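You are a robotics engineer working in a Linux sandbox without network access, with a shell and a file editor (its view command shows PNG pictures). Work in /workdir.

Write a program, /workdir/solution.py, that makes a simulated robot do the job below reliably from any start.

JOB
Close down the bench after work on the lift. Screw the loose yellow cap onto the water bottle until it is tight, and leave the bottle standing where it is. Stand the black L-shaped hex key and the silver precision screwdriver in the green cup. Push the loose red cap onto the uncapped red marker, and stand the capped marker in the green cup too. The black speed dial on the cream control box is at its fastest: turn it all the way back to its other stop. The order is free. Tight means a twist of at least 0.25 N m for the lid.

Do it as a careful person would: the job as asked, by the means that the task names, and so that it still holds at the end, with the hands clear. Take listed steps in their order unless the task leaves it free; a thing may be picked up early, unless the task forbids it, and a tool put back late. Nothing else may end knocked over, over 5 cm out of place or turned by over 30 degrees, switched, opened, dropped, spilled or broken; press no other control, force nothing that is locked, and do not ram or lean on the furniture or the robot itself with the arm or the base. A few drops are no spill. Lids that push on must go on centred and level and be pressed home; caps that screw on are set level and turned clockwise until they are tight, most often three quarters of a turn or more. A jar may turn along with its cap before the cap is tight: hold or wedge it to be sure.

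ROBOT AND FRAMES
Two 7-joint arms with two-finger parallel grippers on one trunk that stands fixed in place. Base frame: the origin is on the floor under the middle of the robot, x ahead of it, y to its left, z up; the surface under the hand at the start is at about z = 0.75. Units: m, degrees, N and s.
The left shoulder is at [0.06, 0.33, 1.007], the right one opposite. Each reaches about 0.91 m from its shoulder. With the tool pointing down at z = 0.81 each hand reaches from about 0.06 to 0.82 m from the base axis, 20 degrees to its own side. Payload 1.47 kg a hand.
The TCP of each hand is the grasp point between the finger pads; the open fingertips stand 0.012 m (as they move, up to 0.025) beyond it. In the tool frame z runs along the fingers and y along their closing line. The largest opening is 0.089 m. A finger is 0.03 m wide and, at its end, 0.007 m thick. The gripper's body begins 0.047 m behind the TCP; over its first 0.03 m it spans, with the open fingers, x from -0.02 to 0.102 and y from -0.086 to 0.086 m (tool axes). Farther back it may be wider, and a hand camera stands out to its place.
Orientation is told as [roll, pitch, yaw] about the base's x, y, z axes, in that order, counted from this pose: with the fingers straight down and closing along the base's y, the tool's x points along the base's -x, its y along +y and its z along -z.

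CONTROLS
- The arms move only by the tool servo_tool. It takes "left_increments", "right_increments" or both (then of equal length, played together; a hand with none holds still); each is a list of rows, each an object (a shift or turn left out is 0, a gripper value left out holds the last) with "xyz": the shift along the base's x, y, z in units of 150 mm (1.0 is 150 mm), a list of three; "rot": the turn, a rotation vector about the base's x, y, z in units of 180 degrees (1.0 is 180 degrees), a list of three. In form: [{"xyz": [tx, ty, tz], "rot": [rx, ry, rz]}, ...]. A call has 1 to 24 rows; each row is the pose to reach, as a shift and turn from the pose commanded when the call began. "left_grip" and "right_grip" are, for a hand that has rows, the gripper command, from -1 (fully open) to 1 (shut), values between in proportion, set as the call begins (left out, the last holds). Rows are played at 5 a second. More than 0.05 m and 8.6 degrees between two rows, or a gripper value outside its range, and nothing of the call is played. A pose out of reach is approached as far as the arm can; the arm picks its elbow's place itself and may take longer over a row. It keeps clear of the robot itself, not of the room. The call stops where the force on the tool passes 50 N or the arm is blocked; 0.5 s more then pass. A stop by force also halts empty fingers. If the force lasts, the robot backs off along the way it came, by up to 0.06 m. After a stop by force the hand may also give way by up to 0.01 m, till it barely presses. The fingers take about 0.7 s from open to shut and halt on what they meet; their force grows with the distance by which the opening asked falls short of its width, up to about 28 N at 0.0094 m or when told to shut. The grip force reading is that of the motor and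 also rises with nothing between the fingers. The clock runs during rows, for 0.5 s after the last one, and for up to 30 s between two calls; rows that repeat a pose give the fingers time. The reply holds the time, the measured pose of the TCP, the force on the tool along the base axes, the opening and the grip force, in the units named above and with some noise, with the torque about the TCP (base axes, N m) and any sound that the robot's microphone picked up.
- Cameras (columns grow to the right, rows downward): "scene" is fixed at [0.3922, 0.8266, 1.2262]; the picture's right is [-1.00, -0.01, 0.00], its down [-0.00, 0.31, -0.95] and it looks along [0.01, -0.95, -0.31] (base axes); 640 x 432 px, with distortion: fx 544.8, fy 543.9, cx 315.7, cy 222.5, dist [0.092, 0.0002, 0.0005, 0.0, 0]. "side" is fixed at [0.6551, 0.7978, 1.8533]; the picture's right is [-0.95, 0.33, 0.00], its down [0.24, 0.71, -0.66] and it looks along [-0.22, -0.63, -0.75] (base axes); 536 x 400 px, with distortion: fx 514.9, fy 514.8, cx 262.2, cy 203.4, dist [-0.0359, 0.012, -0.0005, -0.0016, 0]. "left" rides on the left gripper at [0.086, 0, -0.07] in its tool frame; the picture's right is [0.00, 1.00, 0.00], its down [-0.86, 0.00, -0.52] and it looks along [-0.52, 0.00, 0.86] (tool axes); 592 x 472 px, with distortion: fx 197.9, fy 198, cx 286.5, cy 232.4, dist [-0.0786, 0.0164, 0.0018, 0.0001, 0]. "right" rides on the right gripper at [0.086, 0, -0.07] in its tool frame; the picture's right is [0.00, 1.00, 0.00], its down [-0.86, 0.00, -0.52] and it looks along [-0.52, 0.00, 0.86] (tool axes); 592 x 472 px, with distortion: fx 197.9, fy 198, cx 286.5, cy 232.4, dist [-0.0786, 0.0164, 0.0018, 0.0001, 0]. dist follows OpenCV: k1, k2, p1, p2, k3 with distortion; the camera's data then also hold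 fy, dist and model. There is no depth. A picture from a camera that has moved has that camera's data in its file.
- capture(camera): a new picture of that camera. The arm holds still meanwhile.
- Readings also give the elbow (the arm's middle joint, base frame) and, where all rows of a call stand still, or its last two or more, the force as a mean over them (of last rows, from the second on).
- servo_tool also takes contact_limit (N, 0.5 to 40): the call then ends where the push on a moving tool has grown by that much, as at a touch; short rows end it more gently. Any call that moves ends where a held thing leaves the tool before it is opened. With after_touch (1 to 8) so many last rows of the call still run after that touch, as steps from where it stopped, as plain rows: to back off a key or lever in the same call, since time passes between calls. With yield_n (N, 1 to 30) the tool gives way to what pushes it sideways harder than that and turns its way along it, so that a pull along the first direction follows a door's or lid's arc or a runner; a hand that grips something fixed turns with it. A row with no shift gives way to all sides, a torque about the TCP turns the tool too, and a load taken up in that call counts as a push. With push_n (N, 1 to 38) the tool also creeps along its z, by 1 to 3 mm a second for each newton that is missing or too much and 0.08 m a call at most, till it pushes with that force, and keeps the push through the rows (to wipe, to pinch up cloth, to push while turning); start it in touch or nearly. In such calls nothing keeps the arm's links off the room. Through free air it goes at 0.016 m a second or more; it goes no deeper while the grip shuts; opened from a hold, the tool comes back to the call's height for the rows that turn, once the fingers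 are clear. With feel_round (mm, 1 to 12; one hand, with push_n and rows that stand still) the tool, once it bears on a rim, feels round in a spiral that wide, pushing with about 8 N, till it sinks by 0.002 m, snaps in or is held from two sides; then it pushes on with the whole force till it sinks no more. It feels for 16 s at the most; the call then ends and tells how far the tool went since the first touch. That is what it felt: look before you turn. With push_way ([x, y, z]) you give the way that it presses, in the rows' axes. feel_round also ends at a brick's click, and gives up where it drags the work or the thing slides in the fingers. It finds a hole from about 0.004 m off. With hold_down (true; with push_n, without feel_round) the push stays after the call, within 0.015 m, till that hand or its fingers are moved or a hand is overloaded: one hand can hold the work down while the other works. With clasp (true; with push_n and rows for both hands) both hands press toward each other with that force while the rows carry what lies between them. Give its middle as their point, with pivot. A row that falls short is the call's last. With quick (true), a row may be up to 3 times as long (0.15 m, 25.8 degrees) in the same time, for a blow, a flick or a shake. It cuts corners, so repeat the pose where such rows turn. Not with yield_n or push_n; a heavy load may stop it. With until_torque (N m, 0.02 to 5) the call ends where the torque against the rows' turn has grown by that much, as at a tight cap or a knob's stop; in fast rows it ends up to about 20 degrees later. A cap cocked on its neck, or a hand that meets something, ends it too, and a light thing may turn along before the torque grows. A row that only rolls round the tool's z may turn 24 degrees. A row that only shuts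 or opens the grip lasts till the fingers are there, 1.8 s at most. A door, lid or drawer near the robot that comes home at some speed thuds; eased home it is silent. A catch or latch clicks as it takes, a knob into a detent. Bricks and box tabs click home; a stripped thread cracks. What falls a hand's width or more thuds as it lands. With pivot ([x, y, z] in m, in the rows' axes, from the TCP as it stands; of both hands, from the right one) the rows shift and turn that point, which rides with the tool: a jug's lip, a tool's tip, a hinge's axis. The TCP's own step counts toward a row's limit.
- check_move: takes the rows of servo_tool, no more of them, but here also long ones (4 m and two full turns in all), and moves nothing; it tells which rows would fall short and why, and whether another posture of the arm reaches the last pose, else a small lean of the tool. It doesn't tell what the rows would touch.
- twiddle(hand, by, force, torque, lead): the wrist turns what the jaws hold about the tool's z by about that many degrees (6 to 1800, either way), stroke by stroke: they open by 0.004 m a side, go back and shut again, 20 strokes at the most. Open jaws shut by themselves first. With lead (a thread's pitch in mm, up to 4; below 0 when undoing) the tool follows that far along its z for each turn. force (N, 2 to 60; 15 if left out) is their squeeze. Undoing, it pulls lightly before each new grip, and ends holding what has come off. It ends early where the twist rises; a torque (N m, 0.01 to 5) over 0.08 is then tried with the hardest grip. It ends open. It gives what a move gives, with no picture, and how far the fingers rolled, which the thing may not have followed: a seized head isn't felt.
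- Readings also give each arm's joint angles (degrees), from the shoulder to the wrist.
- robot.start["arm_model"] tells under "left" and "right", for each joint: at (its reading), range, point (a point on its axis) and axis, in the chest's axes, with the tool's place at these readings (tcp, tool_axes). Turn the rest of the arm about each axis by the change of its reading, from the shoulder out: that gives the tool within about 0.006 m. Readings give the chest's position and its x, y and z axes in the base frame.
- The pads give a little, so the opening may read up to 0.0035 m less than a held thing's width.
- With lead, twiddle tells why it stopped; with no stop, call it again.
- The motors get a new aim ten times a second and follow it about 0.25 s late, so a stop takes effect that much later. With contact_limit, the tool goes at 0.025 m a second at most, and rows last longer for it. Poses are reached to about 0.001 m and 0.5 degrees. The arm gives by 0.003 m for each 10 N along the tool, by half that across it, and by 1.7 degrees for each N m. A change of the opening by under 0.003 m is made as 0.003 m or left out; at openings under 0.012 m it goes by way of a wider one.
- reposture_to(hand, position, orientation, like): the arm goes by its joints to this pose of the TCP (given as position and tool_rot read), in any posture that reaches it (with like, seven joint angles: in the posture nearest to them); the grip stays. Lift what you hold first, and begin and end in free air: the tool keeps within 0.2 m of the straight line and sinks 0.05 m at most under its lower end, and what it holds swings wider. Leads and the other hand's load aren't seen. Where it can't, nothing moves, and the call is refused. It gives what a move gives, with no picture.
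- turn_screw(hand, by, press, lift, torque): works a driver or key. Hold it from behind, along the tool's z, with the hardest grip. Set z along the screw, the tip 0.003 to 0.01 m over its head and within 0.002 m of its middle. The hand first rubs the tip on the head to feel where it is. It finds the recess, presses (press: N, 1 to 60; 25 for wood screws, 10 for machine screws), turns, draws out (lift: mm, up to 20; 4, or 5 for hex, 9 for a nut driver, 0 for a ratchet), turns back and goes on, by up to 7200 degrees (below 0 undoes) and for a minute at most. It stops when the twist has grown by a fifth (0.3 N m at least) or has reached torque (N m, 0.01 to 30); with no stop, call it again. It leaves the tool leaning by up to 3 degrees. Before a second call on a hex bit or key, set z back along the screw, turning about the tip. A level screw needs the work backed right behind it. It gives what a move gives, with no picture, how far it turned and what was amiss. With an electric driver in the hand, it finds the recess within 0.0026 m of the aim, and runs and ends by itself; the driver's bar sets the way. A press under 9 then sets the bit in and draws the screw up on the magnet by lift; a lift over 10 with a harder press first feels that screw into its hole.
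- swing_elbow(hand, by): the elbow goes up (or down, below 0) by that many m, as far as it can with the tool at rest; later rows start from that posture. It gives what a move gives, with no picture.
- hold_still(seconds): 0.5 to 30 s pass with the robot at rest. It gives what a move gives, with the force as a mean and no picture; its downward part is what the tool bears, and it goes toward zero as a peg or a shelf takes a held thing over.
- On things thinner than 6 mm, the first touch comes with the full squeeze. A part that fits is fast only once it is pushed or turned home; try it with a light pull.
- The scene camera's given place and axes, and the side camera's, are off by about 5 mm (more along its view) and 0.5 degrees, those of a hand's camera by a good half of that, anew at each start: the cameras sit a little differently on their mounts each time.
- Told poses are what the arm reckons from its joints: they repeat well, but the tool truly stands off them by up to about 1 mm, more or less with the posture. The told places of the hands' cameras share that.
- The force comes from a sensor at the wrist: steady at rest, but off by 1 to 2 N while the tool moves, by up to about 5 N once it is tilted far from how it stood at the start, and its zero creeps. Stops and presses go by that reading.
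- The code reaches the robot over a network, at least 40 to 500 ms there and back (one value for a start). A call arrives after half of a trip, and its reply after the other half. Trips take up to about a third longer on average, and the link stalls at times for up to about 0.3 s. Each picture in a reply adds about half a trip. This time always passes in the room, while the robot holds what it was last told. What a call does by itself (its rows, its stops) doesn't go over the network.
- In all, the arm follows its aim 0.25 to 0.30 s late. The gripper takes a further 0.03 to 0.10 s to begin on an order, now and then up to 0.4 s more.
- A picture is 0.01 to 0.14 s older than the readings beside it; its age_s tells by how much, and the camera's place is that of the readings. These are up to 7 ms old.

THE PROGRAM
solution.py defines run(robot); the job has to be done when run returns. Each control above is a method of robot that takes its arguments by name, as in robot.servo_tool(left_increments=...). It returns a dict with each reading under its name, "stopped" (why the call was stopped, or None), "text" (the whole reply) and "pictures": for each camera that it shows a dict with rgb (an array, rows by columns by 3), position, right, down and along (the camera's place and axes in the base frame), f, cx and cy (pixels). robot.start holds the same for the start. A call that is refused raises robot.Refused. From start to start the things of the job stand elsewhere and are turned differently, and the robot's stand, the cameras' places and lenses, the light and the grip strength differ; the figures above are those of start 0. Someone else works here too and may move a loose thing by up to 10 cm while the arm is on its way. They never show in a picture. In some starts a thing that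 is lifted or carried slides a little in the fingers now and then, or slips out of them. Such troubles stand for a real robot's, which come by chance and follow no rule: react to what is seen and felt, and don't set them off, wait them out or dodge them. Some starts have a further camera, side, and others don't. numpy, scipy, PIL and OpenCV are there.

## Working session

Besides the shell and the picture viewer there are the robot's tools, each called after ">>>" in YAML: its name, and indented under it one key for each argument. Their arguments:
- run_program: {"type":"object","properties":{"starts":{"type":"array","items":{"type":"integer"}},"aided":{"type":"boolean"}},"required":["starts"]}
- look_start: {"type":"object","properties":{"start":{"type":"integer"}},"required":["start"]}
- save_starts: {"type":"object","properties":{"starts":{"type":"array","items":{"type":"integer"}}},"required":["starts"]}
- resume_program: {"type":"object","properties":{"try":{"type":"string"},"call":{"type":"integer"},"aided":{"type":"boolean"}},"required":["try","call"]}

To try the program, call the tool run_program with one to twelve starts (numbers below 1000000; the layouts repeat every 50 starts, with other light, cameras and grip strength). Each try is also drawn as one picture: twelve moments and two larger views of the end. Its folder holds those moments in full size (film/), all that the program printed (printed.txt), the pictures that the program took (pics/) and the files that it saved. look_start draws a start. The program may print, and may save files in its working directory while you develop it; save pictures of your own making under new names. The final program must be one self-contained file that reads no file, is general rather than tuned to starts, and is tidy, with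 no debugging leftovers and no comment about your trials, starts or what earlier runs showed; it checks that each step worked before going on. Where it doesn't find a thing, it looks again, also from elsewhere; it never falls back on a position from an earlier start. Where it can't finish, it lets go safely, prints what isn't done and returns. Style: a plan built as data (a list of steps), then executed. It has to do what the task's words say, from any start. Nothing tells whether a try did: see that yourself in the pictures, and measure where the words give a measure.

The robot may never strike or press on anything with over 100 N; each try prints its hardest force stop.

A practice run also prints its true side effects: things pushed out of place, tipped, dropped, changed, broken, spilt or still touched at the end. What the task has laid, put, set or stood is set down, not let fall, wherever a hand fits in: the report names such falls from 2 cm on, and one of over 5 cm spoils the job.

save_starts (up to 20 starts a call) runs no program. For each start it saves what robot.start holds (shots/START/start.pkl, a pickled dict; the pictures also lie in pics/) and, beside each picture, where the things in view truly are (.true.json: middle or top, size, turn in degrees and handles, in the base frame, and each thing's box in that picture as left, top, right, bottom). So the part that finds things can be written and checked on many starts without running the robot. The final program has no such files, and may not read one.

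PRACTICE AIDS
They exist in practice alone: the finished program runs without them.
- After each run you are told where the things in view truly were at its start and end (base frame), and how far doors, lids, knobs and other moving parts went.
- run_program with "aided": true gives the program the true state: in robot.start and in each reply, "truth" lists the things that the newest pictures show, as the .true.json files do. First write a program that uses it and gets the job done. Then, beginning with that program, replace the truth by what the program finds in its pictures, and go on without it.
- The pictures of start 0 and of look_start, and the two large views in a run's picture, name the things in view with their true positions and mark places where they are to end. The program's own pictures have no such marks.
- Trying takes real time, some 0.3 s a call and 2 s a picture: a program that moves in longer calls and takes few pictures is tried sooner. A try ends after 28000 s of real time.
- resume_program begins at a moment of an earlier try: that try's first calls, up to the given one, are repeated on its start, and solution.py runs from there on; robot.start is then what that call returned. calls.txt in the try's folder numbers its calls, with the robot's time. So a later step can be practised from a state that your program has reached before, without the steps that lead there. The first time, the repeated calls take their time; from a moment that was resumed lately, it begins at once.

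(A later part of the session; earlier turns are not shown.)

>>> run_program:
  starts: [23,24,28,9,13,15,19,21]
  aided: true

```text
start 23: the program ran to its end; ended at 477 s after 247 calls; force stops 0; side effects: none; picture: runs/030_start23/film.png
truly, at the start (base frame, m): water bottle middle [0.534, -0.057, 0.856], turned -26.0 degrees; hex key middle [0.417, 0.141, 0.752], turned 137.0 degrees; plastic cup middle [0.539, 0.222, 0.8], turned -167.0 degrees; permanent marker middle [0.499, 0.05, 0.759], turned -90.0 degrees; precision screwdriver middle [0.628, -0.282, 0.759], turned -30.0 degrees; speed dial middle [0.792, 0.047, 0.804], turned to 70.0 degrees (shut 0.0, open 70.0); marker cap middle [0.42, 0.211, 0.773], turned -90.0 degrees
truly, at the end (base frame, m): water bottle middle [0.534, -0.057, 0.856], turned -27.0 degrees; hex key middle [0.537, 0.232, 0.797], turned -46.0 degrees; plastic cup middle [0.539, 0.222, 0.8], turned -167.0 degrees; permanent marker middle [0.541, 0.233, 0.813], turned 15.0 degrees; precision screwdriver middle [0.561, 0.213, 0.841], turned -44.0 degrees; speed dial middle [0.792, 0.047, 0.804], turned to 0.0 degrees (shut 0.0, open 70.0); network plug tab middle [0.484, -0.609, 0.77], turned to -0.0 degrees (shut 0.0, open 14.0); network plug middle [0.484, -0.608, 0.762], turned -174.0 degrees; ctrl key middle [0.48, -0.651, 0.774], slid to -0.0 (shut 0.0, open 0.002); fn key middle [0.482, -0.672, 0.774], slid to -0.0 (shut 0.0, open 0.002); shift key middle [0.499, -0.658, 0.774], slid to -0.0 (shut 0.0, open 0.002); super key middle [0.484, -0.69, 0.774], slid to -0.0 (shut 0.0, open 0.002); caps key middle [0.517, -0.651, 0.774], slid to -0.0 (shut 0.0, open 0.002); z key middle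 [0.502, -0.688, 0.774], slid to -0.0 (shut 0.0, open 0.002); alt key middle [0.486, -0.709, 0.774], slid to -0.0 (shut 0.0, open 0.002); tab key middle [0.535, -0.647, 0.774], slid to -0.0 (shut 0.0, open 0.002)
truly, parts that move: speed dial turns from 0 (shut) to 70 (open) degrees: 70 at the start, -0 to 70 on the way, 0 at the end; down button slides from 0 (shut) to 3 (open) mm: -0 at the start, -0 to -0 on the way, -0 at the end; power switch turns from 0 (shut) to 20 (open) degrees: 20 at the start, 20 to 20 on the way, 20 at the end; probe button slides from 0 (shut) to 3 (open) mm: -0 at the start, -0 to -0 on the way, -0 at the end; up button slides from 0 (shut) to 3 (open) mm: -0 at the start, -0 to -0 on the way, -0 at the end; cycle button slides from 0 (shut) to 3 (open) mm: -0 at the start, -0 to -0 on the way, -0 at the end; emergency stop slides from 0 (shut) to 7 (open) mm: 0 at the start, 0 to 0 on the way, 0 at the end; ctrl key slides from 0 (shut) to 2 (open) mm: -0 at the start, -0 to -0 on the way, -0 at the end
done: screw the lid onto the bottle
done: turn the speed dial to slow
done: stand the hex key in the cup
done: stand the screwdriver in the cup
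done: push the cap onto the marker
done: stand the marker in the cup

start 24: the program ran to its end; ended at 591 s after 299 calls; force stops 0; side effects: none; picture: runs/030_start24/film.png
truly, at the start (base frame, m): water bottle middle [0.352, -0.143, 0.856], turned -31.0 degrees; hex key middle [0.434, 0.435, 0.752], turned 39.0 degrees; plastic cup middle [0.524, 0.25, 0.8], turned 132.0 degrees; permanent marker middle [0.449, 0.05, 0.759], turned -90.0 degrees; precision screwdriver middle [0.312, -0.297, 0.759], turned -90.0 degrees; speed dial middle [0.742, 0.047, 0.804], turned to 70.0 degrees (shut 0.0, open 70.0); marker cap middle [0.37, 0.211, 0.773], turned -90.0 degrees; short test block middle [0.65, 0.25, 0.787], turned -93.0 degrees; middle test block middle [0.73, 0.265, 0.795], turned -88.0 degrees
truly, at the end (base frame, m): water bottle middle [0.352, -0.143, 0.856], turned -32.0 degrees; hex key middle [0.521, 0.252, 0.796], turned -28.0 degrees; plastic cup middle [0.524, 0.25, 0.8], turned 132.0 degrees; permanent marker middle [0.51, 0.24, 0.814], turned -98.0 degrees; precision screwdriver middle [0.506, 0.26, 0.836], turned 160.0 degrees; speed dial middle [0.743, 0.048, 0.804], turned to -0.0 degrees (shut 0.0, open 70.0); network plug tab middle [0.434, -0.609, 0.77], turned to -0.0 degrees (shut 0.0, open 14.0); network plug middle [0.434, -0.608, 0.762], turned -174.0 degrees; ctrl key middle [0.43, -0.651, 0.774], slid to -0.0 (shut 0.0, open 0.002); fn key middle [0.432, -0.672, 0.774], slid to -0.0 (shut 0.0, open 0.002); shift key middle [0.449, -0.658, 0.774], slid to -0.0 (shut 0.0, open 0.002); caps key middle [0.467, -0.651, 0.774], slid to -0.0 (shut 0.0, open 0.002); super key middle [0.434, -0.69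, 0.774], slid to -0.0 (shut 0.0, open 0.002); tab key middle [0.485, -0.647, 0.774], slid to -0.0 (shut 0.0, open 0.002); z key middle [0.452, -0.688, 0.774], slid to -0.0 (shut 0.0, open 0.002); a key middle [0.47, -0.677, 0.774], slid to -0.0 (shut 0.0, open 0.002)
truly, parts that move: speed dial turns from 0 (shut) to 70 (open) degrees: 70 at the start, -0 to 70 on the way, -0 at the end; power switch turns from 0 (shut) to 20 (open) degrees: 20 at the start, 20 to 20 on the way, 20 at the end; down button slides from 0 (shut) to 3 (open) mm: -0 at the start, -0 to -0 on the way, -0 at the end; network plug tab turns from 0 (shut) to 14 (open) degrees: -0 at the start, -0 to -0 on the way, -0 at the end; backtick key slides from 0 (shut) to 2 (open) mm: -0 at the start, -0 to -0 on the way, -0 at the end; caps key slides from 0 (shut) to 2 (open) mm: -0 at the start, -0 to -0 on the way, -0 at the end; probe button slides from 0 (shut) to 3 (open) mm: -0 at the start, -0 to -0 on the way, -0 at the end; up button slides from 0 (shut) to 3 (open) mm: -0 at the start, -0 to -0 on the way, -0 at the end
screw the lid onto the bottle: the lid slipped from the fingers
done: screw the lid onto the bottle
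done: turn the speed dial to slow
done: stand the hex key in the cup
done: stand the screwdriver in the cup
done: push the cap onto the marker
done: stand the marker in the cup

start 28: the program ran to its end; ended at 508 s after 241 calls; force stops 0; side effects: none; picture: runs/030_start28/film.png
truly, at the start (base frame, m): water bottle middle [0.613, 0.044, 0.856], turned -100.0 degrees; hex key middle [0.449, 0.337, 0.752], turned 150.0 degrees; plastic cup middle [0.609, 0.231, 0.8], turned 169.0 degrees; permanent marker middle [0.499, 0.0, 0.759], turned -90.0 degrees; precision screwdriver middle [0.492, -0.296, 0.759], turned 75.0 degrees; speed dial middle [0.792, -0.003, 0.804], turned to 70.0 degrees (shut 0.0, open 70.0); marker cap middle [0.42, 0.161, 0.773], turned -90.0 degrees
truly, at the end (base frame, m): water bottle middle [0.613, 0.044, 0.856], turned -101.0 degrees; hex key middle [0.612, 0.239, 0.797], turned -113.0 degrees; plastic cup middle [0.611, 0.232, 0.8], turned 168.0 degrees; permanent marker middle [0.595, 0.219, 0.818], turned 12.0 degrees; precision screwdriver middle [0.625, 0.222, 0.833], turned -44.0 degrees; speed dial middle [0.791, -0.003, 0.804], turned to -0.0 degrees (shut 0.0, open 70.0); network plug tab middle [0.484, -0.659, 0.77], turned to -0.0 degrees (shut 0.0, open 14.0); network plug middle [0.484, -0.658, 0.762], turned -174.0 degrees; ctrl key middle [0.48, -0.701, 0.774], slid to -0.0 (shut 0.0, open 0.002); shift key middle [0.499, -0.708, 0.774], slid to -0.0 (shut 0.0, open 0.002); caps key middle [0.517, -0.701, 0.774], slid to -0.0 (shut 0.0, open 0.002); tab key middle [0.535, -0.697, 0.774], slid to -0.0 (shut 0.0, open 0.002); backtick key middle [0.553, -0.69, 0.774], slid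 to -0.0 (shut 0.0, open 0.002)
truly, parts that move: speed dial turns from 0 (shut) to 70 (open) degrees: 70 at the start, -0 to 70 on the way, -0 at the end; power switch turns from 0 (shut) to 20 (open) degrees: 20 at the start, 20 to 20 on the way, 20 at the end; down button slides from 0 (shut) to 3 (open) mm: -0 at the start, -0 to -0 on the way, -0 at the end; probe button slides from 0 (shut) to 3 (open) mm: -0 at the start, -0 to -0 on the way, -0 at the end; up button slides from 0 (shut) to 3 (open) mm: -0 at the start, -0 to -0 on the way, -0 at the end; cycle button slides from 0 (shut) to 3 (open) mm: -0 at the start, -0 to -0 on the way, -0 at the end; emergency stop slides from 0 (shut) to 7 (open) mm: 0 at the start, 0 to 0 on the way, 0 at the end; shift key slides from 0 (shut) to 2 (open) mm: -0 at the start, -0 to -0 on the way, -0 at the end
done: screw the lid onto the bottle
done: turn the speed dial to slow
done: stand the hex key in the cup
done: stand the screwdriver in the cup
done: push the cap onto the marker
done: stand the marker in the cup

start 9: the program ran to its end; ended at 467 s after 235 calls; force stops 0; side effects: none; picture: runs/030_start9/film.png
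truly, at the start (base frame, m): water bottle middle [0.514, -0.297, 0.856], turned -95.0 degrees; hex key middle [0.431, 0.302, 0.752], turned -33.0 degrees; plastic cup middle [0.428, 0.185, 0.8], turned 109.0 degrees; permanent marker middle [0.399, 0.0, 0.759], turned -90.0 degrees; precision screwdriver middle [0.406, -0.195, 0.759], turned -87.0 degrees; speed dial middle [0.692, -0.003, 0.804], turned to 70.0 degrees (shut 0.0, open 70.0); marker cap middle [0.32, 0.161, 0.773], turned -90.0 degrees; short test block middle [0.6, 0.2, 0.787], turned -93.0 degrees
truly, at the end (base frame, m): water bottle middle [0.513, -0.298, 0.856], turned -95.0 degrees; hex key middle [0.419, 0.197, 0.801], turned -80.0 degrees; plastic cup middle [0.428, 0.185, 0.8], turned 109.0 degrees; permanent marker middle [0.415, 0.178, 0.813], turned 37.0 degrees; precision screwdriver middle [0.439, 0.167, 0.838], turned -87.0 degrees; speed dial middle [0.692, -0.003, 0.804], turned to 0.0 degrees (shut 0.0, open 70.0); lid middle [0.513, -0.297, 0.96], turned -33.0 degrees; network plug tab middle [0.384, -0.659, 0.77], turned to -0.0 degrees (shut 0.0, open 14.0); network plug middle [0.384, -0.658, 0.762], turned -174.0 degrees; ctrl key middle [0.38, -0.701, 0.774], slid to -0.0 (shut 0.0, open 0.002); shift key middle [0.399, -0.708, 0.774], slid to -0.0 (shut 0.0, open 0.002); caps key middle [0.417, -0.701, 0.774], slid to -0.0 (shut 0.0, open 0.002); fn key middle [0.382, -0.722, 0.774], slid to -0.0 (shut 0.0, open 0.002); tab key middle [0.435, -0.697, 0.774], slid to -0.0 (shut 0.0, open 0.002); backtick key middle [0.453, -0.69, 0.774], slid to -0.0 (shut 0.0, open 0.002); super key middle [0.384, -0.74, 0.774], slid to -0.0 (shut 0.0, open 0.002)
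truly, parts that move: speed dial turns from 0 (shut) to 70 (open) degrees: 70 at the start, -0 to 70 on the way, 0 at the end; power switch turns from 0 (shut) to 20 (open) degrees: 20 at the start, 20 to 20 on the way, 20 at the end; down button slides from 0 (shut) to 3 (open) mm: -0 at the start, -0 to -0 on the way, -0 at the end; probe button slides from 0 (shut) to 3 (open) mm: -0 at the start, -0 to -0 on the way, -0 at the end; up button slides from 0 (shut) to 3 (open) mm: -0 at the start, -0 to -0 on the way, -0 at the end; cycle button slides from 0 (shut) to 3 (open) mm: -0 at the start, -0 to -0 on the way, -0 at the end; emergency stop slides from 0 (shut) to 7 (open) mm: 0 at the start, 0 to 0 on the way, 0 at the end; tab key slides from 0 (shut) to 2 (open) mm: -0 at the start, -0 to -0 on the way, -0 at the end
done: screw the lid onto the bottle
done: turn the speed dial to slow
done: stand the hex key in the cup
done: stand the screwdriver in the cup
done: push the cap onto the marker
done: stand the marker in the cup

start 13: the program ran to its end; ended at 614 s after 295 calls; force stops 0; side effects: none; picture: runs/030_start13/film.png
truly, at the start (base frame, m): water bottle middle [0.42, -0.11, 0.856], turned -106.0 degrees; hex key middle [0.41, 0.345, 0.752], turned 163.0 degrees; plastic cup middle [0.538, 0.139, 0.8], turned 69.0 degrees; permanent marker middle [0.449, 0.0, 0.759], turned -90.0 degrees; precision screwdriver middle [0.538, -0.22, 0.759], turned 151.0 degrees; speed dial middle [0.742, -0.003, 0.804], turned to 70.0 degrees (shut 0.0, open 70.0); marker cap middle [0.37, 0.161, 0.773], turned -90.0 degrees
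truly, at the end (base frame, m): water bottle middle [0.421, -0.11, 0.856], turned -106.0 degrees; hex key middle [0.541, 0.135, 0.796], turned 104.0 degrees; plastic cup middle [0.539, 0.14, 0.8], turned 69.0 degrees; permanent marker middle [0.537, 0.16, 0.818], turned 37.0 degrees; precision screwdriver middle [0.55, 0.137, 0.837], turned 21.0 degrees; speed dial middle [0.742, -0.003, 0.804], turned to -0.0 degrees (shut 0.0, open 70.0); network plug tab middle [0.434, -0.659, 0.77], turned to -0.0 degrees (shut 0.0, open 14.0); network plug middle [0.434, -0.658, 0.762], turned -174.0 degrees; ctrl key middle [0.43, -0.701, 0.774], slid to -0.0 (shut 0.0, open 0.002); shift key middle [0.449, -0.708, 0.774], slid to -0.0 (shut 0.0, open 0.002); fn key middle [0.432, -0.722, 0.774], slid to -0.0 (shut 0.0, open 0.002); caps key middle [0.467, -0.701, 0.774], slid to -0.0 (shut 0.0, open 0.002); tab key middle [0.485, -0.697, 0.774], slid to -0.0 (shut 0.0, open 0.002); backtick key middle [0.503, -0.69, 0.774], slid to -0.0 (shut 0.0, open 0.002); a key middle [0.47, -0.727, 0.774], slid to -0.0 (shut 0.0, open 0.002); q key middle [0.488, -0.72, 0.774], slid to -0.0 (shut 0.0, open 0.002)
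truly, parts that move: speed dial turns from 0 (shut) to 70 (open) degrees: 70 at the start, -0 to 70 on the way, -0 at the end; power switch turns from 0 (shut) to 20 (open) degrees: 20 at the start, 20 to 20 on the way, 20 at the end; down button slides from 0 (shut) to 3 (open) mm: -0 at the start, -0 to -0 on the way, -0 at the end; probe button slides from 0 (shut) to 3 (open) mm: -0 at the start, -0 to -0 on the way, -0 at the end; up button slides from 0 (shut) to 3 (open) mm: -0 at the start, -0 to -0 on the way, -0 at the end; cycle button slides from 0 (shut) to 3 (open) mm: -0 at the start, -0 to -0 on the way, -0 at the end; emergency stop slides from 0 (shut) to 7 (open) mm: 0 at the start, 0 to 0 on the way, 0 at the end; tab key slides from 0 (shut) to 2 (open) mm: -0 at the start, -0 to -0 on the way, -0 at the end
stand the hex key in the cup: the key slipped from the fingers
done: screw the lid onto the bottle
done: turn the speed dial to slow
done: stand the hex key in the cup
done: stand the screwdriver in the cup
done: push the cap onto the marker
done: stand the marker in the cup

start 15: the program ran to its end; ended at 604 s after 288 calls; force stops 0; side effects: none; picture: runs/030_start15/film.png
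truly, at the start (base frame, m): water bottle middle [0.381, -0.116, 0.856], turned 9.0 degrees; hex key middle [0.492, 0.118, 0.752], turned -1.0 degrees; plastic cup middle [0.519, 0.232, 0.8], turned -91.0 degrees; permanent marker middle [0.399, 0.0, 0.759], turned -90.0 degrees; precision screwdriver middle [0.363, -0.291, 0.759], turned 101.0 degrees; speed dial middle [0.692, -0.003, 0.804], turned to 70.0 degrees (shut 0.0, open 70.0); marker cap middle [0.32, 0.161, 0.773], turned -90.0 degrees; short test block middle [0.6, 0.2, 0.787], turned -93.0 degrees
truly, at the end (base frame, m): water bottle middle [0.381, -0.116, 0.856], turned 8.0 degrees; hex key middle [0.53, 0.246, 0.8], turned -120.0 degrees; plastic cup middle [0.519, 0.232, 0.8], turned -91.0 degrees; permanent marker middle [0.512, 0.228, 0.813], turned 39.0 degrees; precision screwdriver middle [0.538, 0.248, 0.842], turned 73.0 degrees; speed dial middle [0.692, -0.005, 0.804], turned to -0.0 degrees (shut 0.0, open 70.0); network plug tab middle [0.384, -0.659, 0.77], turned to -0.0 degrees (shut 0.0, open 14.0); network plug middle [0.384, -0.658, 0.762], turned -174.0 degrees; ctrl key middle [0.38, -0.701, 0.774], slid to -0.0 (shut 0.0, open 0.002); shift key middle [0.399, -0.708, 0.774], slid to -0.0 (shut 0.0, open 0.002); caps key middle [0.417, -0.701, 0.774], slid to -0.0 (shut 0.0, open 0.002); fn key middle [0.382, -0.722, 0.774], slid to -0.0 (shut 0.0, open 0.002); tab key middle [0.435, -0.697, 0.774], slid to -0.0 (shut 0.0, open 0.002); backtick key middle [0.453, -0.69, 0.774], slid to -0.0 (shut 0.0, open 0.002); super key middle [0.384, -0.74, 0.774], slid to -0.0 (shut 0.0, open 0.002); esc key middle [0.469, -0.688, 0.774], slid to -0.0 (shut 0.0, open 0.002)
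truly, parts that move: speed dial turns from 0 (shut) to 70 (open) degrees: 70 at the start, -0 to 70 on the way, -0 at the end; power switch turns from 0 (shut) to 20 (open) degrees: 20 at the start, 20 to 20 on the way, 20 at the end; down button slides from 0 (shut) to 3 (open) mm: -0 at the start, -0 to -0 on the way, -0 at the end; probe button slides from 0 (shut) to 3 (open) mm: -0 at the start, -0 to -0 on the way, -0 at the end; up button slides from 0 (shut) to 3 (open) mm: -0 at the start, -0 to -0 on the way, -0 at the end; cycle button slides from 0 (shut) to 3 (open) mm: -0 at the start, -0 to -0 on the way, -0 at the end; emergency stop slides from 0 (shut) to 7 (open) mm: 0 at the start, 0 to 0 on the way, 0 at the end; tab key slides from 0 (shut) to 2 (open) mm: -0 at the start, -0 to -0 on the way, -0 at the end
screw the lid onto the bottle: the lid slipped from the fingers
done: screw the lid onto the bottle
done: turn the speed dial to slow
done: stand the hex key in the cup
done: stand the screwdriver in the cup
done: push the cap onto the marker
done: stand the marker in the cup

start 19: the program ran to its end; ended at 536 s after 230 calls; force stops 0; side effects: none; picture: runs/030_start19/film.png
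truly, at the start (base frame, m): water bottle middle [0.526, -0.097, 0.856], turned 107.0 degrees; hex key middle [0.465, 0.125, 0.752], turned 103.0 degrees; plastic cup middle [0.615, 0.194, 0.8], turned 79.0 degrees; permanent marker middle [0.499, 0.05, 0.759], turned -90.0 degrees; precision screwdriver middle [0.429, -0.281, 0.759], turned 135.0 degrees; speed dial middle [0.792, 0.047, 0.804], turned to 70.0 degrees (shut 0.0, open 70.0); marker cap middle [0.42, 0.211, 0.773], turned -90.0 degrees
truly, at the end (base frame, m): water bottle middle [0.527, -0.097, 0.856], turned 105.0 degrees; hex key middle [0.613, 0.2, 0.802], turned 1.0 degrees; plastic cup middle [0.62, 0.196, 0.8], turned 76.0 degrees; permanent marker middle [0.615, 0.208, 0.813], turned -151.0 degrees; precision screwdriver middle [0.627, 0.178, 0.838], turned -80.0 degrees; speed dial middle [0.792, 0.047, 0.804], turned to 0.0 degrees (shut 0.0, open 70.0); network plug tab middle [0.484, -0.609, 0.77], turned to -0.0 degrees (shut 0.0, open 14.0); network plug middle [0.484, -0.608, 0.762], turned -174.0 degrees; ctrl key middle [0.48, -0.651, 0.774], slid to -0.0 (shut 0.0, open 0.002); fn key middle [0.482, -0.672, 0.774], slid to -0.0 (shut 0.0, open 0.002); shift key middle [0.499, -0.658, 0.774], slid to -0.0 (shut 0.0, open 0.002); super key middle [0.484, -0.69, 0.774], slid to -0.0 (shut 0.0, open 0.002); caps key middle [0.517, -0.651, 0.774], slid to -0.0 (shut 0.0, open 0.002); z key middle [0.502, -0.688, 0.774], slid to -0.0 (shut 0.0, open 0.002); alt key middle [0.486, -0.709, 0.774], slid to -0.0 (shut 0.0, open 0.002); tab key middle [0.535, -0.647, 0.774], slid to -0.0 (shut 0.0, open 0.002)
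truly, parts that move: speed dial turns from 0 (shut) to 70 (open) degrees: 70 at the start, -0 to 70 on the way, 0 at the end; down button slides from 0 (shut) to 3 (open) mm: -0 at the start, -0 to -0 on the way, -0 at the end; power switch turns from 0 (shut) to 20 (open) degrees: 20 at the start, 20 to 20 on the way, 20 at the end; probe button slides from 0 (shut) to 3 (open) mm: -0 at the start, -0 to -0 on the way, -0 at the end; up button slides from 0 (shut) to 3 (open) mm: -0 at the start, -0 to -0 on the way, -0 at the end; cycle button slides from 0 (shut) to 3 (open) mm: -0 at the start, -0 to -0 on the way, -0 at the end; emergency stop slides from 0 (shut) to 7 (open) mm: 0 at the start, 0 to 0 on the way, 0 at the end; laptop lid turns from -1 (shut) to 135 (open) degrees: 109.4 at the start, 109.4 to 109.4 on the way, 109.4 at the end
done: screw the lid onto the bottle
done: turn the speed dial to slow
done: stand the hex key in the cup
done: stand the screwdriver in the cup
done: push the cap onto the marker
done: stand the marker in the cup

start 21: the program ran to its end; ended at 1229 s after 568 calls; force stops 0; side effects: none; picture: runs/030_start21/film.png
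truly, at the start (base frame, m): water bottle middle [0.409, -0.022, 0.856], turned 173.0 degrees; hex key middle [0.543, 0.213, 0.752], turned 148.0 degrees; plastic cup middle [0.57, 0.1, 0.8], turned -90.0 degrees; permanent marker middle [0.449, 0.05, 0.759], turned -90.0 degrees; precision screwdriver middle [0.499, -0.219, 0.759], turned 139.0 degrees; speed dial middle [0.742, 0.047, 0.804], turned to 70.0 degrees (shut 0.0, open 70.0); marker cap middle [0.37, 0.211, 0.773], turned -90.0 degrees
truly, at the end (base frame, m): water bottle middle [0.409, -0.022, 0.856], turned 173.0 degrees; hex key middle [0.57, 0.089, 0.8], turned 158.0 degrees; plastic cup middle [0.57, 0.1, 0.8], turned -90.0 degrees; permanent marker middle [0.566, 0.088, 0.813], turned 108.0 degrees; precision screwdriver middle [0.578, 0.11, 0.837], turned 78.0 degrees; speed dial middle [0.742, 0.047, 0.804], turned to 0.0 degrees (shut 0.0, open 70.0); network plug tab middle [0.434, -0.609, 0.77], turned to -0.0 degrees (shut 0.0, open 14.0); network plug middle [0.434, -0.608, 0.762], turned -174.0 degrees; ctrl key middle [0.43, -0.651, 0.774], slid to -0.0 (shut 0.0, open 0.002); fn key middle [0.432, -0.672, 0.774], slid to -0.0 (shut 0.0, open 0.002); shift key middle [0.449, -0.658, 0.774], slid to -0.0 (shut 0.0, open 0.002); caps key middle [0.467, -0.651, 0.774], slid to -0.0 (shut 0.0, open 0.002); super key middle [0.434, -0.69, 0.774], slid to -0.0 (shut 0.0, open 0.002); tab key middle [0.485, -0.647, 0.774], slid to -0.0 (shut 0.0, open 0.002); z key middle [0.452, -0.688, 0.774], slid to -0.0 (shut 0.0, open 0.002); a key middle [0.47, -0.677, 0.774], slid to -0.0 (shut 0.0, open 0.002)
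truly, parts that move: speed dial turns from 0 (shut) to 70 (open) degrees: 70 at the start, -0 to 70 on the way, 0 at the end; power switch turns from 0 (shut) to 20 (open) degrees: 20 at the start, 20 to 20 on the way, 20 at the end; down button slides from 0 (shut) to 3 (open) mm: -0 at the start, -0 to -0 on the way, -0 at the end; backtick key slides from 0 (shut) to 2 (open) mm: -0 at the start, -0 to -0 on the way, -0 at the end; ctrl key slides from 0 (shut) to 2 (open) mm: -0 at the start, -0 to -0 on the way, -0 at the end; tab key slides from 0 (shut) to 2 (open) mm: -0 at the start, -0 to -0 on the way, -0 at the end; probe button slides from 0 (shut) to 3 (open) mm: -0 at the start, -0 to -0 on the way, -0 at the end; up button slides from 0 (shut) to 3 (open) mm: -0 at the start, -0 to -0 on the way, -0 at the end
screw the lid onto the bottle: the lid slipped from the fingers
screw the lid onto the bottle: found no way to pick up the lid
screw the lid onto the bottle: found no way to pick up the lid
screw the lid onto the bottle: found no way to pick up the lid
screw the lid onto the bottle: found no way to pick up the lid
screw the lid onto the bottle: found no way to pick up the lid
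screw the lid onto the bottle: found no way to pick up the lid
screw the lid onto the bottle: found no way to pick up the lid
NOT done: screw the lid onto the bottle
done: turn the speed dial to slow
done: stand the hex key in the cup
done: stand the screwdriver in the cup
done: push the cap onto the marker
done: stand the marker in the cup
```

```bash
cd /workdir; W=200 dev/L 030_start21 "close_bottle" 50; grep "found lid" runs/030_start21/log.txt | cut -c1-150 | uniq -f2 | head
```

```text
 14  31 close_bottle
 14  31  take lid
 18  54  close_in right lid
 19  54  refit lid at [650,-148,756] err [0.4,1.6,0.5] tilt 0/0
 22  59  refit lid at [650,-148,756] err [0.2,1.7,0.5] tilt 0/0
 25  65  . r 1 rows {right_grip: 1.0} -> [650.4,-148.4,780.4] op 31.6 F [-0.1,0,0.2] M [0,-0.01,0.01] 
 26  67  hold_bottle left
 32  80  neck at [408,-17,856] err [-0.7,4.6,0.5] tilt 0/0
 34  86  neck at [410,-18,856] err [0.6,3.9,0.5] tilt 0/0
 37  94  . l 1 rows {left_grip: 1.0} -> [413.5,-12.3,873.3] op 60.0 F [0,0.3,0] M [-0.03,0.01,0.08] 
 37  94  seat_lid right
 39  98  . r 18 rows {} -> [534.4,-138.3,1030.7] op 0.0 F [0.2,0.4,0.4] M [-0.06,0.04,0] ST11 the held thud []
 40  102  TROUBLE the lid slipped from the fingers
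 40  102 recover
 43  104  lid on neck None (true [0.511,-0.212,0.766])
 45  108 close_bottle
 45  108  survey
 52  127  take lid
 52  127  find_mouth lid
 58  142  refit lid at [506,-212,756] err [-5.4,0,-9.5] tilt 0/90
 58  142  hollowness -0.23
 58  142  mouth True lid [0,0,1] {name: lid,centre: [0.511,-0.212,0.766],size: [0.032,0.032,0.013],yaw: -79,tilt: 90,foot_top_z: [0.745,0.787]}
 64  163  close_in left lid
 65  163  refit lid at [504,-209,756] err [-6.5,2.7,-9.5] tilt 0/90
 66  166  find_mouth lid
 72  179  refit lid at [511,-211,766] err [0,0.6,-0] dyaw -2.6
 72  179  hollowness -0.11
 72  179  mouth False lid [0.99,0.15,0] {name: lid,centre: [0.511,-0.212,0.766],size: [0.032,0.032,0.013],yaw: -79,tilt: 90,foot_top_z: [0.745,0.787]}
 72  179  find_mouth lid
 77  193  refit lid at [511,-210,766] err [-0.1,1.7,-0] dyaw -1.3
 77  193  hollowness 0.33
 81  202  refit lid at [512,-210,766] err [1,1.5,-0] dyaw -1.7
 81  202  hollowness -0.00
 81  202  mouth True lid [0.99,0.16,0] {name: lid,centre: [0.511,-0.212,0.766],size: [0.032,0.032,0.013],yaw: -79,tilt: 90,foot_top_z: [0.745,0.787]}
 81  202  take lid
 81  202  survey
117  269  TROUBLE found no way to pick up the lid
117  269 recover
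117  269 close_bottle
117  269  take lid
117  269  find_mouth lid
123  286  refit lid at [511,-210,766] err [0.4,1.5,-0] dyaw 0.2
123  286  hollowness 0.38
127  296  refit lid at [512,-211,766] err [1.2,1.5,-0] dyaw -2.9
127  296  hollowness 0.04
127  296  mouth True lid [0.99,0.14,0] {name: lid,centre: [0.511,-0.212,0.766],size: [0.032,0.032,0.013],yaw: -79,tilt: 90,foot_top_z: [0.745,0.787]}
127  296  take lid
127  296  survey
166  370  TROUBLE found no way to pick up the lid
166  370 recover
 14    31   found lid at [652.0, -151.0, 756.0] err [1.7, -0.8, 0.5] tilt 0/0
 52   127    found lid at [509.0, -212.0, 756.0] err [-1.7, -0.2, -9.5] tilt 0/90
117   269      found lid None (true [0.511, -0.212, 0.766])
```

View /workdir/runs/030_start21/film.png

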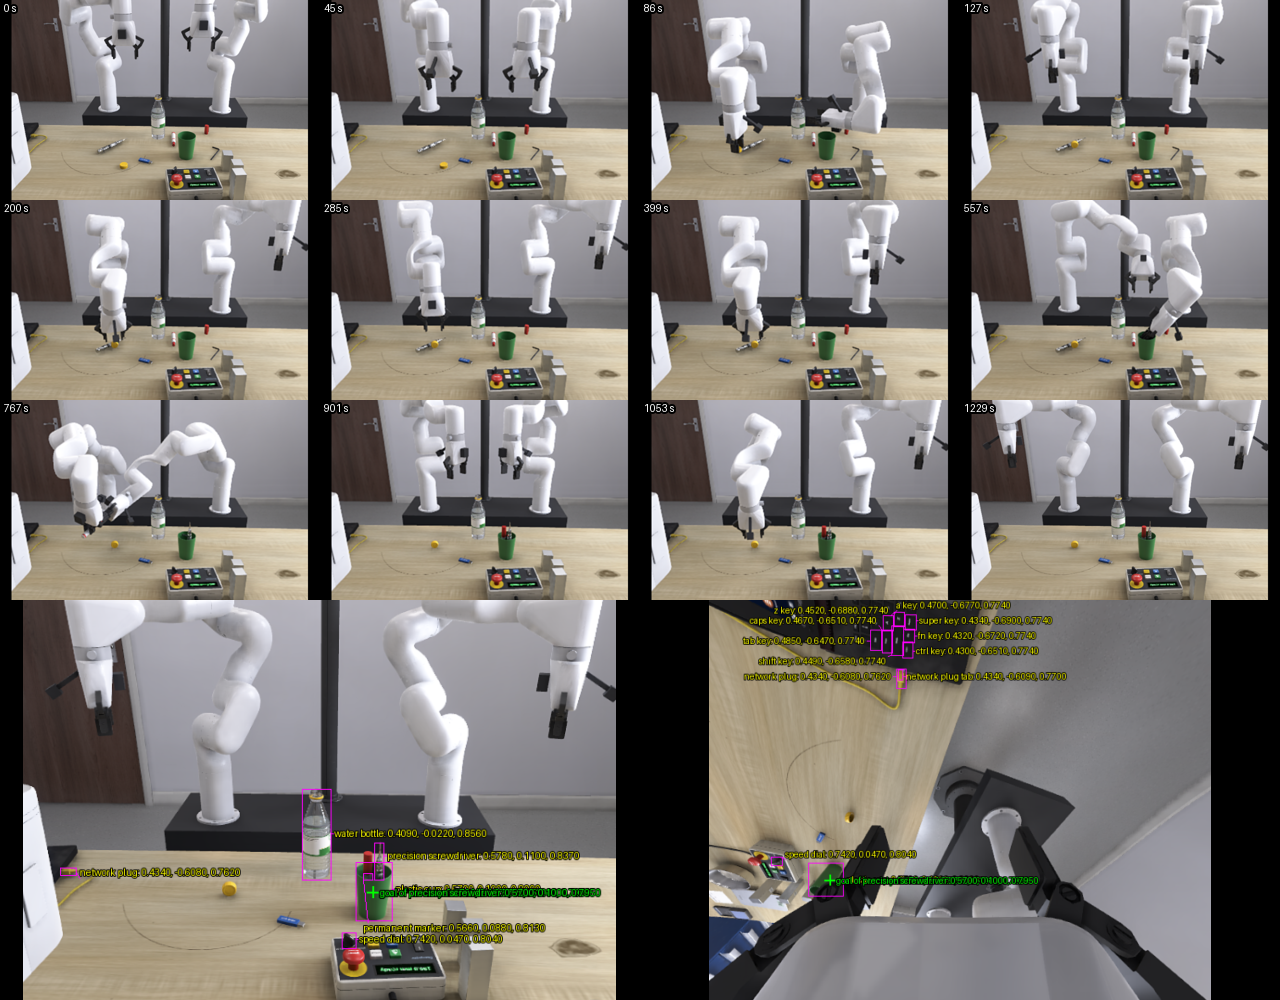

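```bash
cd /workdir && wc -l src/*.py && cat src/f_handling.py
```

```text
   234 src/a_geometry.py
   111 src/b_shapes.py
   518 src/c_vision.py
   233 src/d_motion.py
   304 src/e_bench.py
   233 src/f_handling.py
   628 src/g_job.py
  2261 total


# ---------------------------------------------------------------- picking up and setting down

@dataclass
class Hold:
    """How a lying thing may be taken: the least, best and most of each measure."""
    along: tuple            # the place on its axis
    lean: tuple             # the fingers' lean toward its free end, degrees
    free_end: float         # 1 or -1: the way along its axis to the end that sticks out of the hand
    roll: float = 12.0


HOLDS = {
    "key": [Hold((0.077, 0.084, 0.087), (36.0, 47.0, 56.0), -1.0, roll=0.0),
            Hold((0.011, 0.012, 0.015), (36.0, 45.0, 52.0), 1.0, roll=0.0)],
    "screwdriver": [Hold((0.095, 0.109, 0.115), (15.0, 38.0, 50.0), -1.0)],
    "marker": [Hold((0.012, 0.036, 0.052), (-15.0, 10.0, 45.0), 1.0)],
    "capped marker": [Hold((0.008, 0.015, 0.024), (20.0, 42.0, 55.0), 1.0),
                      Hold((0.111, 0.12, 0.127), (20.0, 42.0, 55.0), -1.0)],
    "cap": [Hold((0.03, 0.037, 0.042), (15.0, 35.0, 55.0), -1.0)],
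    "lid": [Hold((0.013, 0.014, 0.015), (50.0, 55.0, 58.0), -1.0, roll=0.0)],
}
UPRIGHT_HOLDS = {"lid": (0.0055, 50.0), "cap": (0.023, 25.0)}       # the fingertips' height, the most lean
PLAY = 0.016                                                        # by which the fingers open wider than a thing
HOLLOW = 0.2                                                        # the least hollowness of an open end


def centred(grip):
    """The grip after the pads have brought the thing's axis into the plane between them."""
    axis, point = grip[:3, 2], at(grip, (0, 0, max(0.0, -grip[:3, 3] @ grip[:3, 2])))
    hinge = unit(np.cross(axis, axis * (1, 0, 1)) + 1e-12)
    return shifted(turned(grip, point, hinge, np.degrees(abs(np.arcsin(axis[1])))), -point[1] * Y)


def awkwardness(T):
    """How far a tool pose is from pointing down with its fingers side by side."""
    return T[2, 2] + 2 * abs(T[2, 1])


class Handler(Bench):
    """Takes things from the bench and sets them down on it."""

    def grasps(self, name, T, anyhow=False, count=500):
        """Tool poses that take the resting thing, and how well each agrees with its hold."""
        random = self.random
        if not SHAPES[name].has_heading(T):
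            height, most = UPRIGHT_HOLDS[name]
            lean = random.uniform(-25, most, count) * (random.random(count) < 0.6)
            if T[2, 2] < 0:
                lean, height = random.uniform(50, 58, count), height - 0.003
            poses = straddle(T[:3, 3], random.uniform(-180, 180, count), lean, 0.0, WIDTHS[name], TABLE + height)
            return poses, -0.05 * abs(lean)
        holds, length = HOLDS[name], np.ptp(SHAPES[name].outline[:, 2])
        if anyhow and length > 0.04:
            along = (0.012, 0.5 * length, min(length - 0.008, 0.11))
            lean = (0.0, 38.0 * (name == "key"), 52.0)
            holds = [Hold(along, lean, end, holds[0].roll) for end in (1.0, -1.0)]
        poses, merits = [], []
        for rank, hold in enumerate(holds):
            along, lean = random.triangular(*hold.along, count), random.uniform(hold.lean[0], hold.lean[2], count)
            roll = hold.roll * random.uniform(-1, 1, count) * (random.random(count) < 0.5)
            poses.append(straddle(T[:3, 3] + along[:, None] * T[:3, 2], bearing(hold.free_end * T[:3, 2]), lean, roll,
                                  WIDTHS[name] + PLAY, TABLE + (0.0018 if name == "key" else 0.003)))
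            merits.append(-25 * abs(along - hold.along[1]) - 0.02 * abs(lean - hold.lean[1]) - 0.06 * abs(roll)
                          - 0.5 * rank)
        return np.concatenate(poses), np.concatenate(merits)

    def choose_grasps(self, name, hands, suits, anyhow, failed):
        """Hands and grasps, the best first; suits tells how well a hand and grip serve what comes next."""
        T, choices = self.locate(name), []
        poses, merits = self.grasps(name, T, anyhow)
        for hand in hands:
            space = self.space(hand, [name, OTHER[hand]], WIDTHS[name] + PLAY)
            total = merits + space.merits(poses)
            best = best_first(total, 40)
            for k in best[np.isfinite(space.merits(shifted(poses[best], HOVER * Z)))][::3]:
                later = suits(hand, np.linalg.inv(poses[k]) @ T) if suits else 0.0
                choices.append((total[k] + later - failed.count(hand), hand, poses[k]))
        return [choice[1:] for choice in sorted(choices, key=lambda choice: -choice[0]) if np.isfinite(choice[0])]

    def hover_over(self, name, choices):
        """Takes a hand over the thing for one of the grasps; gives the hand and its grip, or None."""
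        for hand in dict.fromkeys(hand for hand, _ in choices):
            self.make_way(OTHER[hand], self.things[name][:3, 3])
            grasps = np.array([grasp for h, grasp in choices if h == hand][:5])
            k = self.go(hand, shifted(grasps, HOVER * Z), WIDTHS[name] + PLAY, lambda k: grasps[k][None])
            if k is not None:
                return hand, np.linalg.inv(grasps[k]) @ self.things[name]
        return None

    def close_in(self, hand, name, grip):
        """Lowers the open fingers round the thing, looking on the way; False if it is no longer there."""
        for height in (0.024, 0.0):
            last, views = self.things[name], [self.look(hand)]
            self.notice_changes(views, name)
            T = self.refit(name, views)
            if T is None or apart(name, last, T) > 0.015:
                return False
            grasp = T @ np.linalg.inv(grip)
            if self.space(hand, [name]).hand_gaps(grasp) < 0.001:
                return False
            self.line(hand, shifted(grasp, (self.rig.pose(hand) - grasp)[2, 3] * Z))
            self.line(hand, shifted(grasp, height * Z), step=0.005 if height else 0.003, contact_limit=4.0)
            if self.rig.pose(hand)[2, 3] > grasp[2, 3] + height + 0.003:
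                return False
        return True

    def grip(self, hand, name):
        """Shuts the fingers on the thing between them; opens them again and gives False if they miss it."""
        if name == "key":
            self.fingers(hand, 0.013)
            self.press(hand, -Z, 3.0, rows=8)
        self.fingers(hand, 0.0)
        if abs(self.rig.opening(hand) - WIDTHS[name]) > min(0.004, 0.4 * WIDTHS[name]):
            self.fingers(hand, WIDTHS[name] + PLAY)
            return False
        self.held[hand] = name, centred(np.linalg.inv(self.rig.pose(hand)) @ self.things.pop(name))
        return True

    def find_mouth(self, name, hands):
        """Looks at the ends of a fallen lid or cap and gives its pose the open end at the origin; False if unsure."""
        shape, hollows, views = SHAPES[name], {}, []
        length, lies = shape.outline[:, 2].max(), shape.has_heading(self.locate(name))
        for height, way in ((0.0, -1.0), (length, 1.0)):
            end, outward = at(self.locate(name), height * Z), way * self.things[name][:3, 2]
            wanted = -unit(outward + 0.6 * Z)
            for hand in sorted(hands, key=lambda hand: -SIDE[hand] * end[1]) if outward[2] > -0.9 else []:
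                self.make_way(OTHER[hand], end)
                view = self.watch(hand, end, (-20, 55), (0.06, 0.14), lambda sights: 12 * sights @ wanted)
                if view:
                    views.append(view)
                    if self.refit(name, views) is not None and unit(view.camera[:3, 3] - end) @ outward > 0.4:
                        hollows[way] = hollowness(view, self.things[name], height, WIDTHS[name] / 2)
                    break
        if not hollows or lies != shape.has_heading(self.locate(name)):
            return False
        if hollows.get(1.0, HOLLOW) > hollows.get(-1.0, HOLLOW):
            self.things[name] = end_for_end(shape, self.things[name])
        return True

    def take(self, name, hands, suits=None, anyhow=False, lift=HOVER):
        """Picks a thing up, first setting it right way up or in a better place if need be; gives the hand."""
        free, failed, moves = [hand for hand in HANDS if hand not in self.held], [], 0
        for _ in range(8):
            upset = name in self.fallen or SHAPES[name].has_heading(self.locate(name))
            if upset and name in UPRIGHT_HOLDS and not anyhow:
                if not self.find_mouth(name, free):
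                    continue
                upward = self.things[name][2, 2]
                if upward < (0.5 if name == "lid" else -0.5):
                    self.set_down(self.take(name, free, anyhow=True), SHAPES[name].rests[int(upward < -0.5)])
                    continue
            reached = self.hover_over(name, self.choose_grasps(name, hands, suits, anyhow, failed))
            if reached is None and (anyhow or moves == 3):
                break
            if reached is None:
                moves += 1
                self.move_aside(name, free)
                continue
            hand, grip = reached
            taken = self.close_in(hand, name, grip) and self.grip(hand, name)
            self.shift(hand, (lift if taken else HOVER) * Z, step=0.02)
            if taken:
                return hand
            failed.append(hand)
        self.look_elsewhere(name)
        raise Trouble(f"found no way to pick up the {name}")

    def move_aside(self, name, hands):
        """Brings a thing to a better place. Upright fingers hold the thin key badly, so it is slid if it can be."""
        hand = self.take(name, hands, anyhow=True, lift=0.0015 if name == "key" else HOVER)
        if name != "key" or not self.slide(hand):
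            self.set_down(hand)

    def good_places(self, hand, rests, costs=0.0):
        """The resting poses for the load that are roomy and from where it is easy to take again, the best first."""
        name, grip = self.held[hand]
        shape, opening = SHAPES[name], WIDTHS[name] + PLAY
        space = self.space(hand, [OTHER[hand]], opening)
        outlines = apply(rests, shape.outline[::6])
        room, from_edge = space.tree.query(outlines + 0.02 * Z)[0].min(-1), inset(self.top, outlines).min(-1)
        merits = (space.merits(rests @ np.linalg.inv(grip)) + 40 * np.minimum(room, 0.11)
                  + 50 * np.minimum(from_edge, 0.1) - costs)
        best = best_first(np.where(from_edge > 0.02, merits, -np.inf), 150)
        grasps, liking = self.grasps(name, rests[0], count=40)
        again = rests[best] @ np.linalg.inv(rests[0]) @ grasps[liking.argmax()]
        merits[best] += np.max([self.space(h, [name, OTHER[h]], opening, loaded=False).merits(again) for h in HANDS]
                               + [np.full(len(best), -3.0)], 0)
        return rests[best[best_first(merits[best], 30)]]

    def leave_at(self, hand, rest):
        """Lowers the load until it rests, lets go and looks where it is."""
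        name, grip = self.held[hand]
        self.line(hand, shifted(rest @ np.linalg.inv(grip), -0.004 * Z), step=0.003, contact_limit=3.0)
        self.things[name] = rest
        self.release(hand, PLAY)
        self.shift(hand, HOVER * Z, step=0.02)
        self.refit(name, [self.look(hand)])

    def slide(self, hand):
        """Takes the load just over the bench to a better place nearby; False if there is no clear way to one."""
        name, grip = self.held[hand]
        start, T, space = self.rig.pose(hand), self.carried(hand), self.space(hand)
        *shift, spin = self.random.uniform((-0.13, -0.13, 0.0, -100), (0.13, 0.13, 0.0, 100), (600, 4)).T
        rests = shifted(turned(T, start[:3, 3], Z, spin), np.transpose(shift) - 0.0015 * Z)
        for rest in self.good_places(hand, rests, 6 * np.linalg.norm(shift, axis=0) + 0.005 * abs(spin)):
            path = between(start, shifted(rest @ np.linalg.inv(grip), 0.0015 * Z), 0.012, 5.0)
            if (space.is_free(path, min(0.006, space.hand_gaps(start) - 0.001))
                    and space.passage(self.rig.joints(hand), path) is not None and self.rig.gets_through(hand, path)):
                self.play(hand, path)
                self.leave_at(hand, shifted(self.carried(hand), -0.0015 * Z))
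                return True
        return False

    def set_down(self, hand, rest=None):
        """Lays the load on a free place in front of the robot."""
        name, grip = self.held[hand]
        shape, count = SHAPES[name], 600
        spins = turn(Z, np.arange(0, 360, 5.0) if shape.round else [0.0])
        rests = [T for rest in (shape.rests if rest is None else [rest]) for T in rest @ spins]
        rest = min(rests, key=lambda rest: awkwardness(rest @ np.linalg.inv(grip)))
        moves = (pose(self.random.uniform((0.42, -0.35, 0.0), (0.62, 0.35, 0.0), (count, 3)))
                 @ turn(Z, self.random.uniform(-180, 180, count)))
        rests = self.good_places(hand, moves @ shifted(rest, -at(rest, shape.middle) * (1, 1, 0)))[:6]
        goals = rests @ np.linalg.inv(grip)
        if len(goals):
            self.make_way(OTHER[hand], goals[0, :3, 3])
        k = self.go(hand, shifted(goals, 0.04 * Z), onward=lambda k: goals[k][None])
        if k is None:
            raise Trouble(f"found no place to set down the {name}")
        self.notice_changes([self.look(hand)])
        self.leave_at(hand, rests[k])
```

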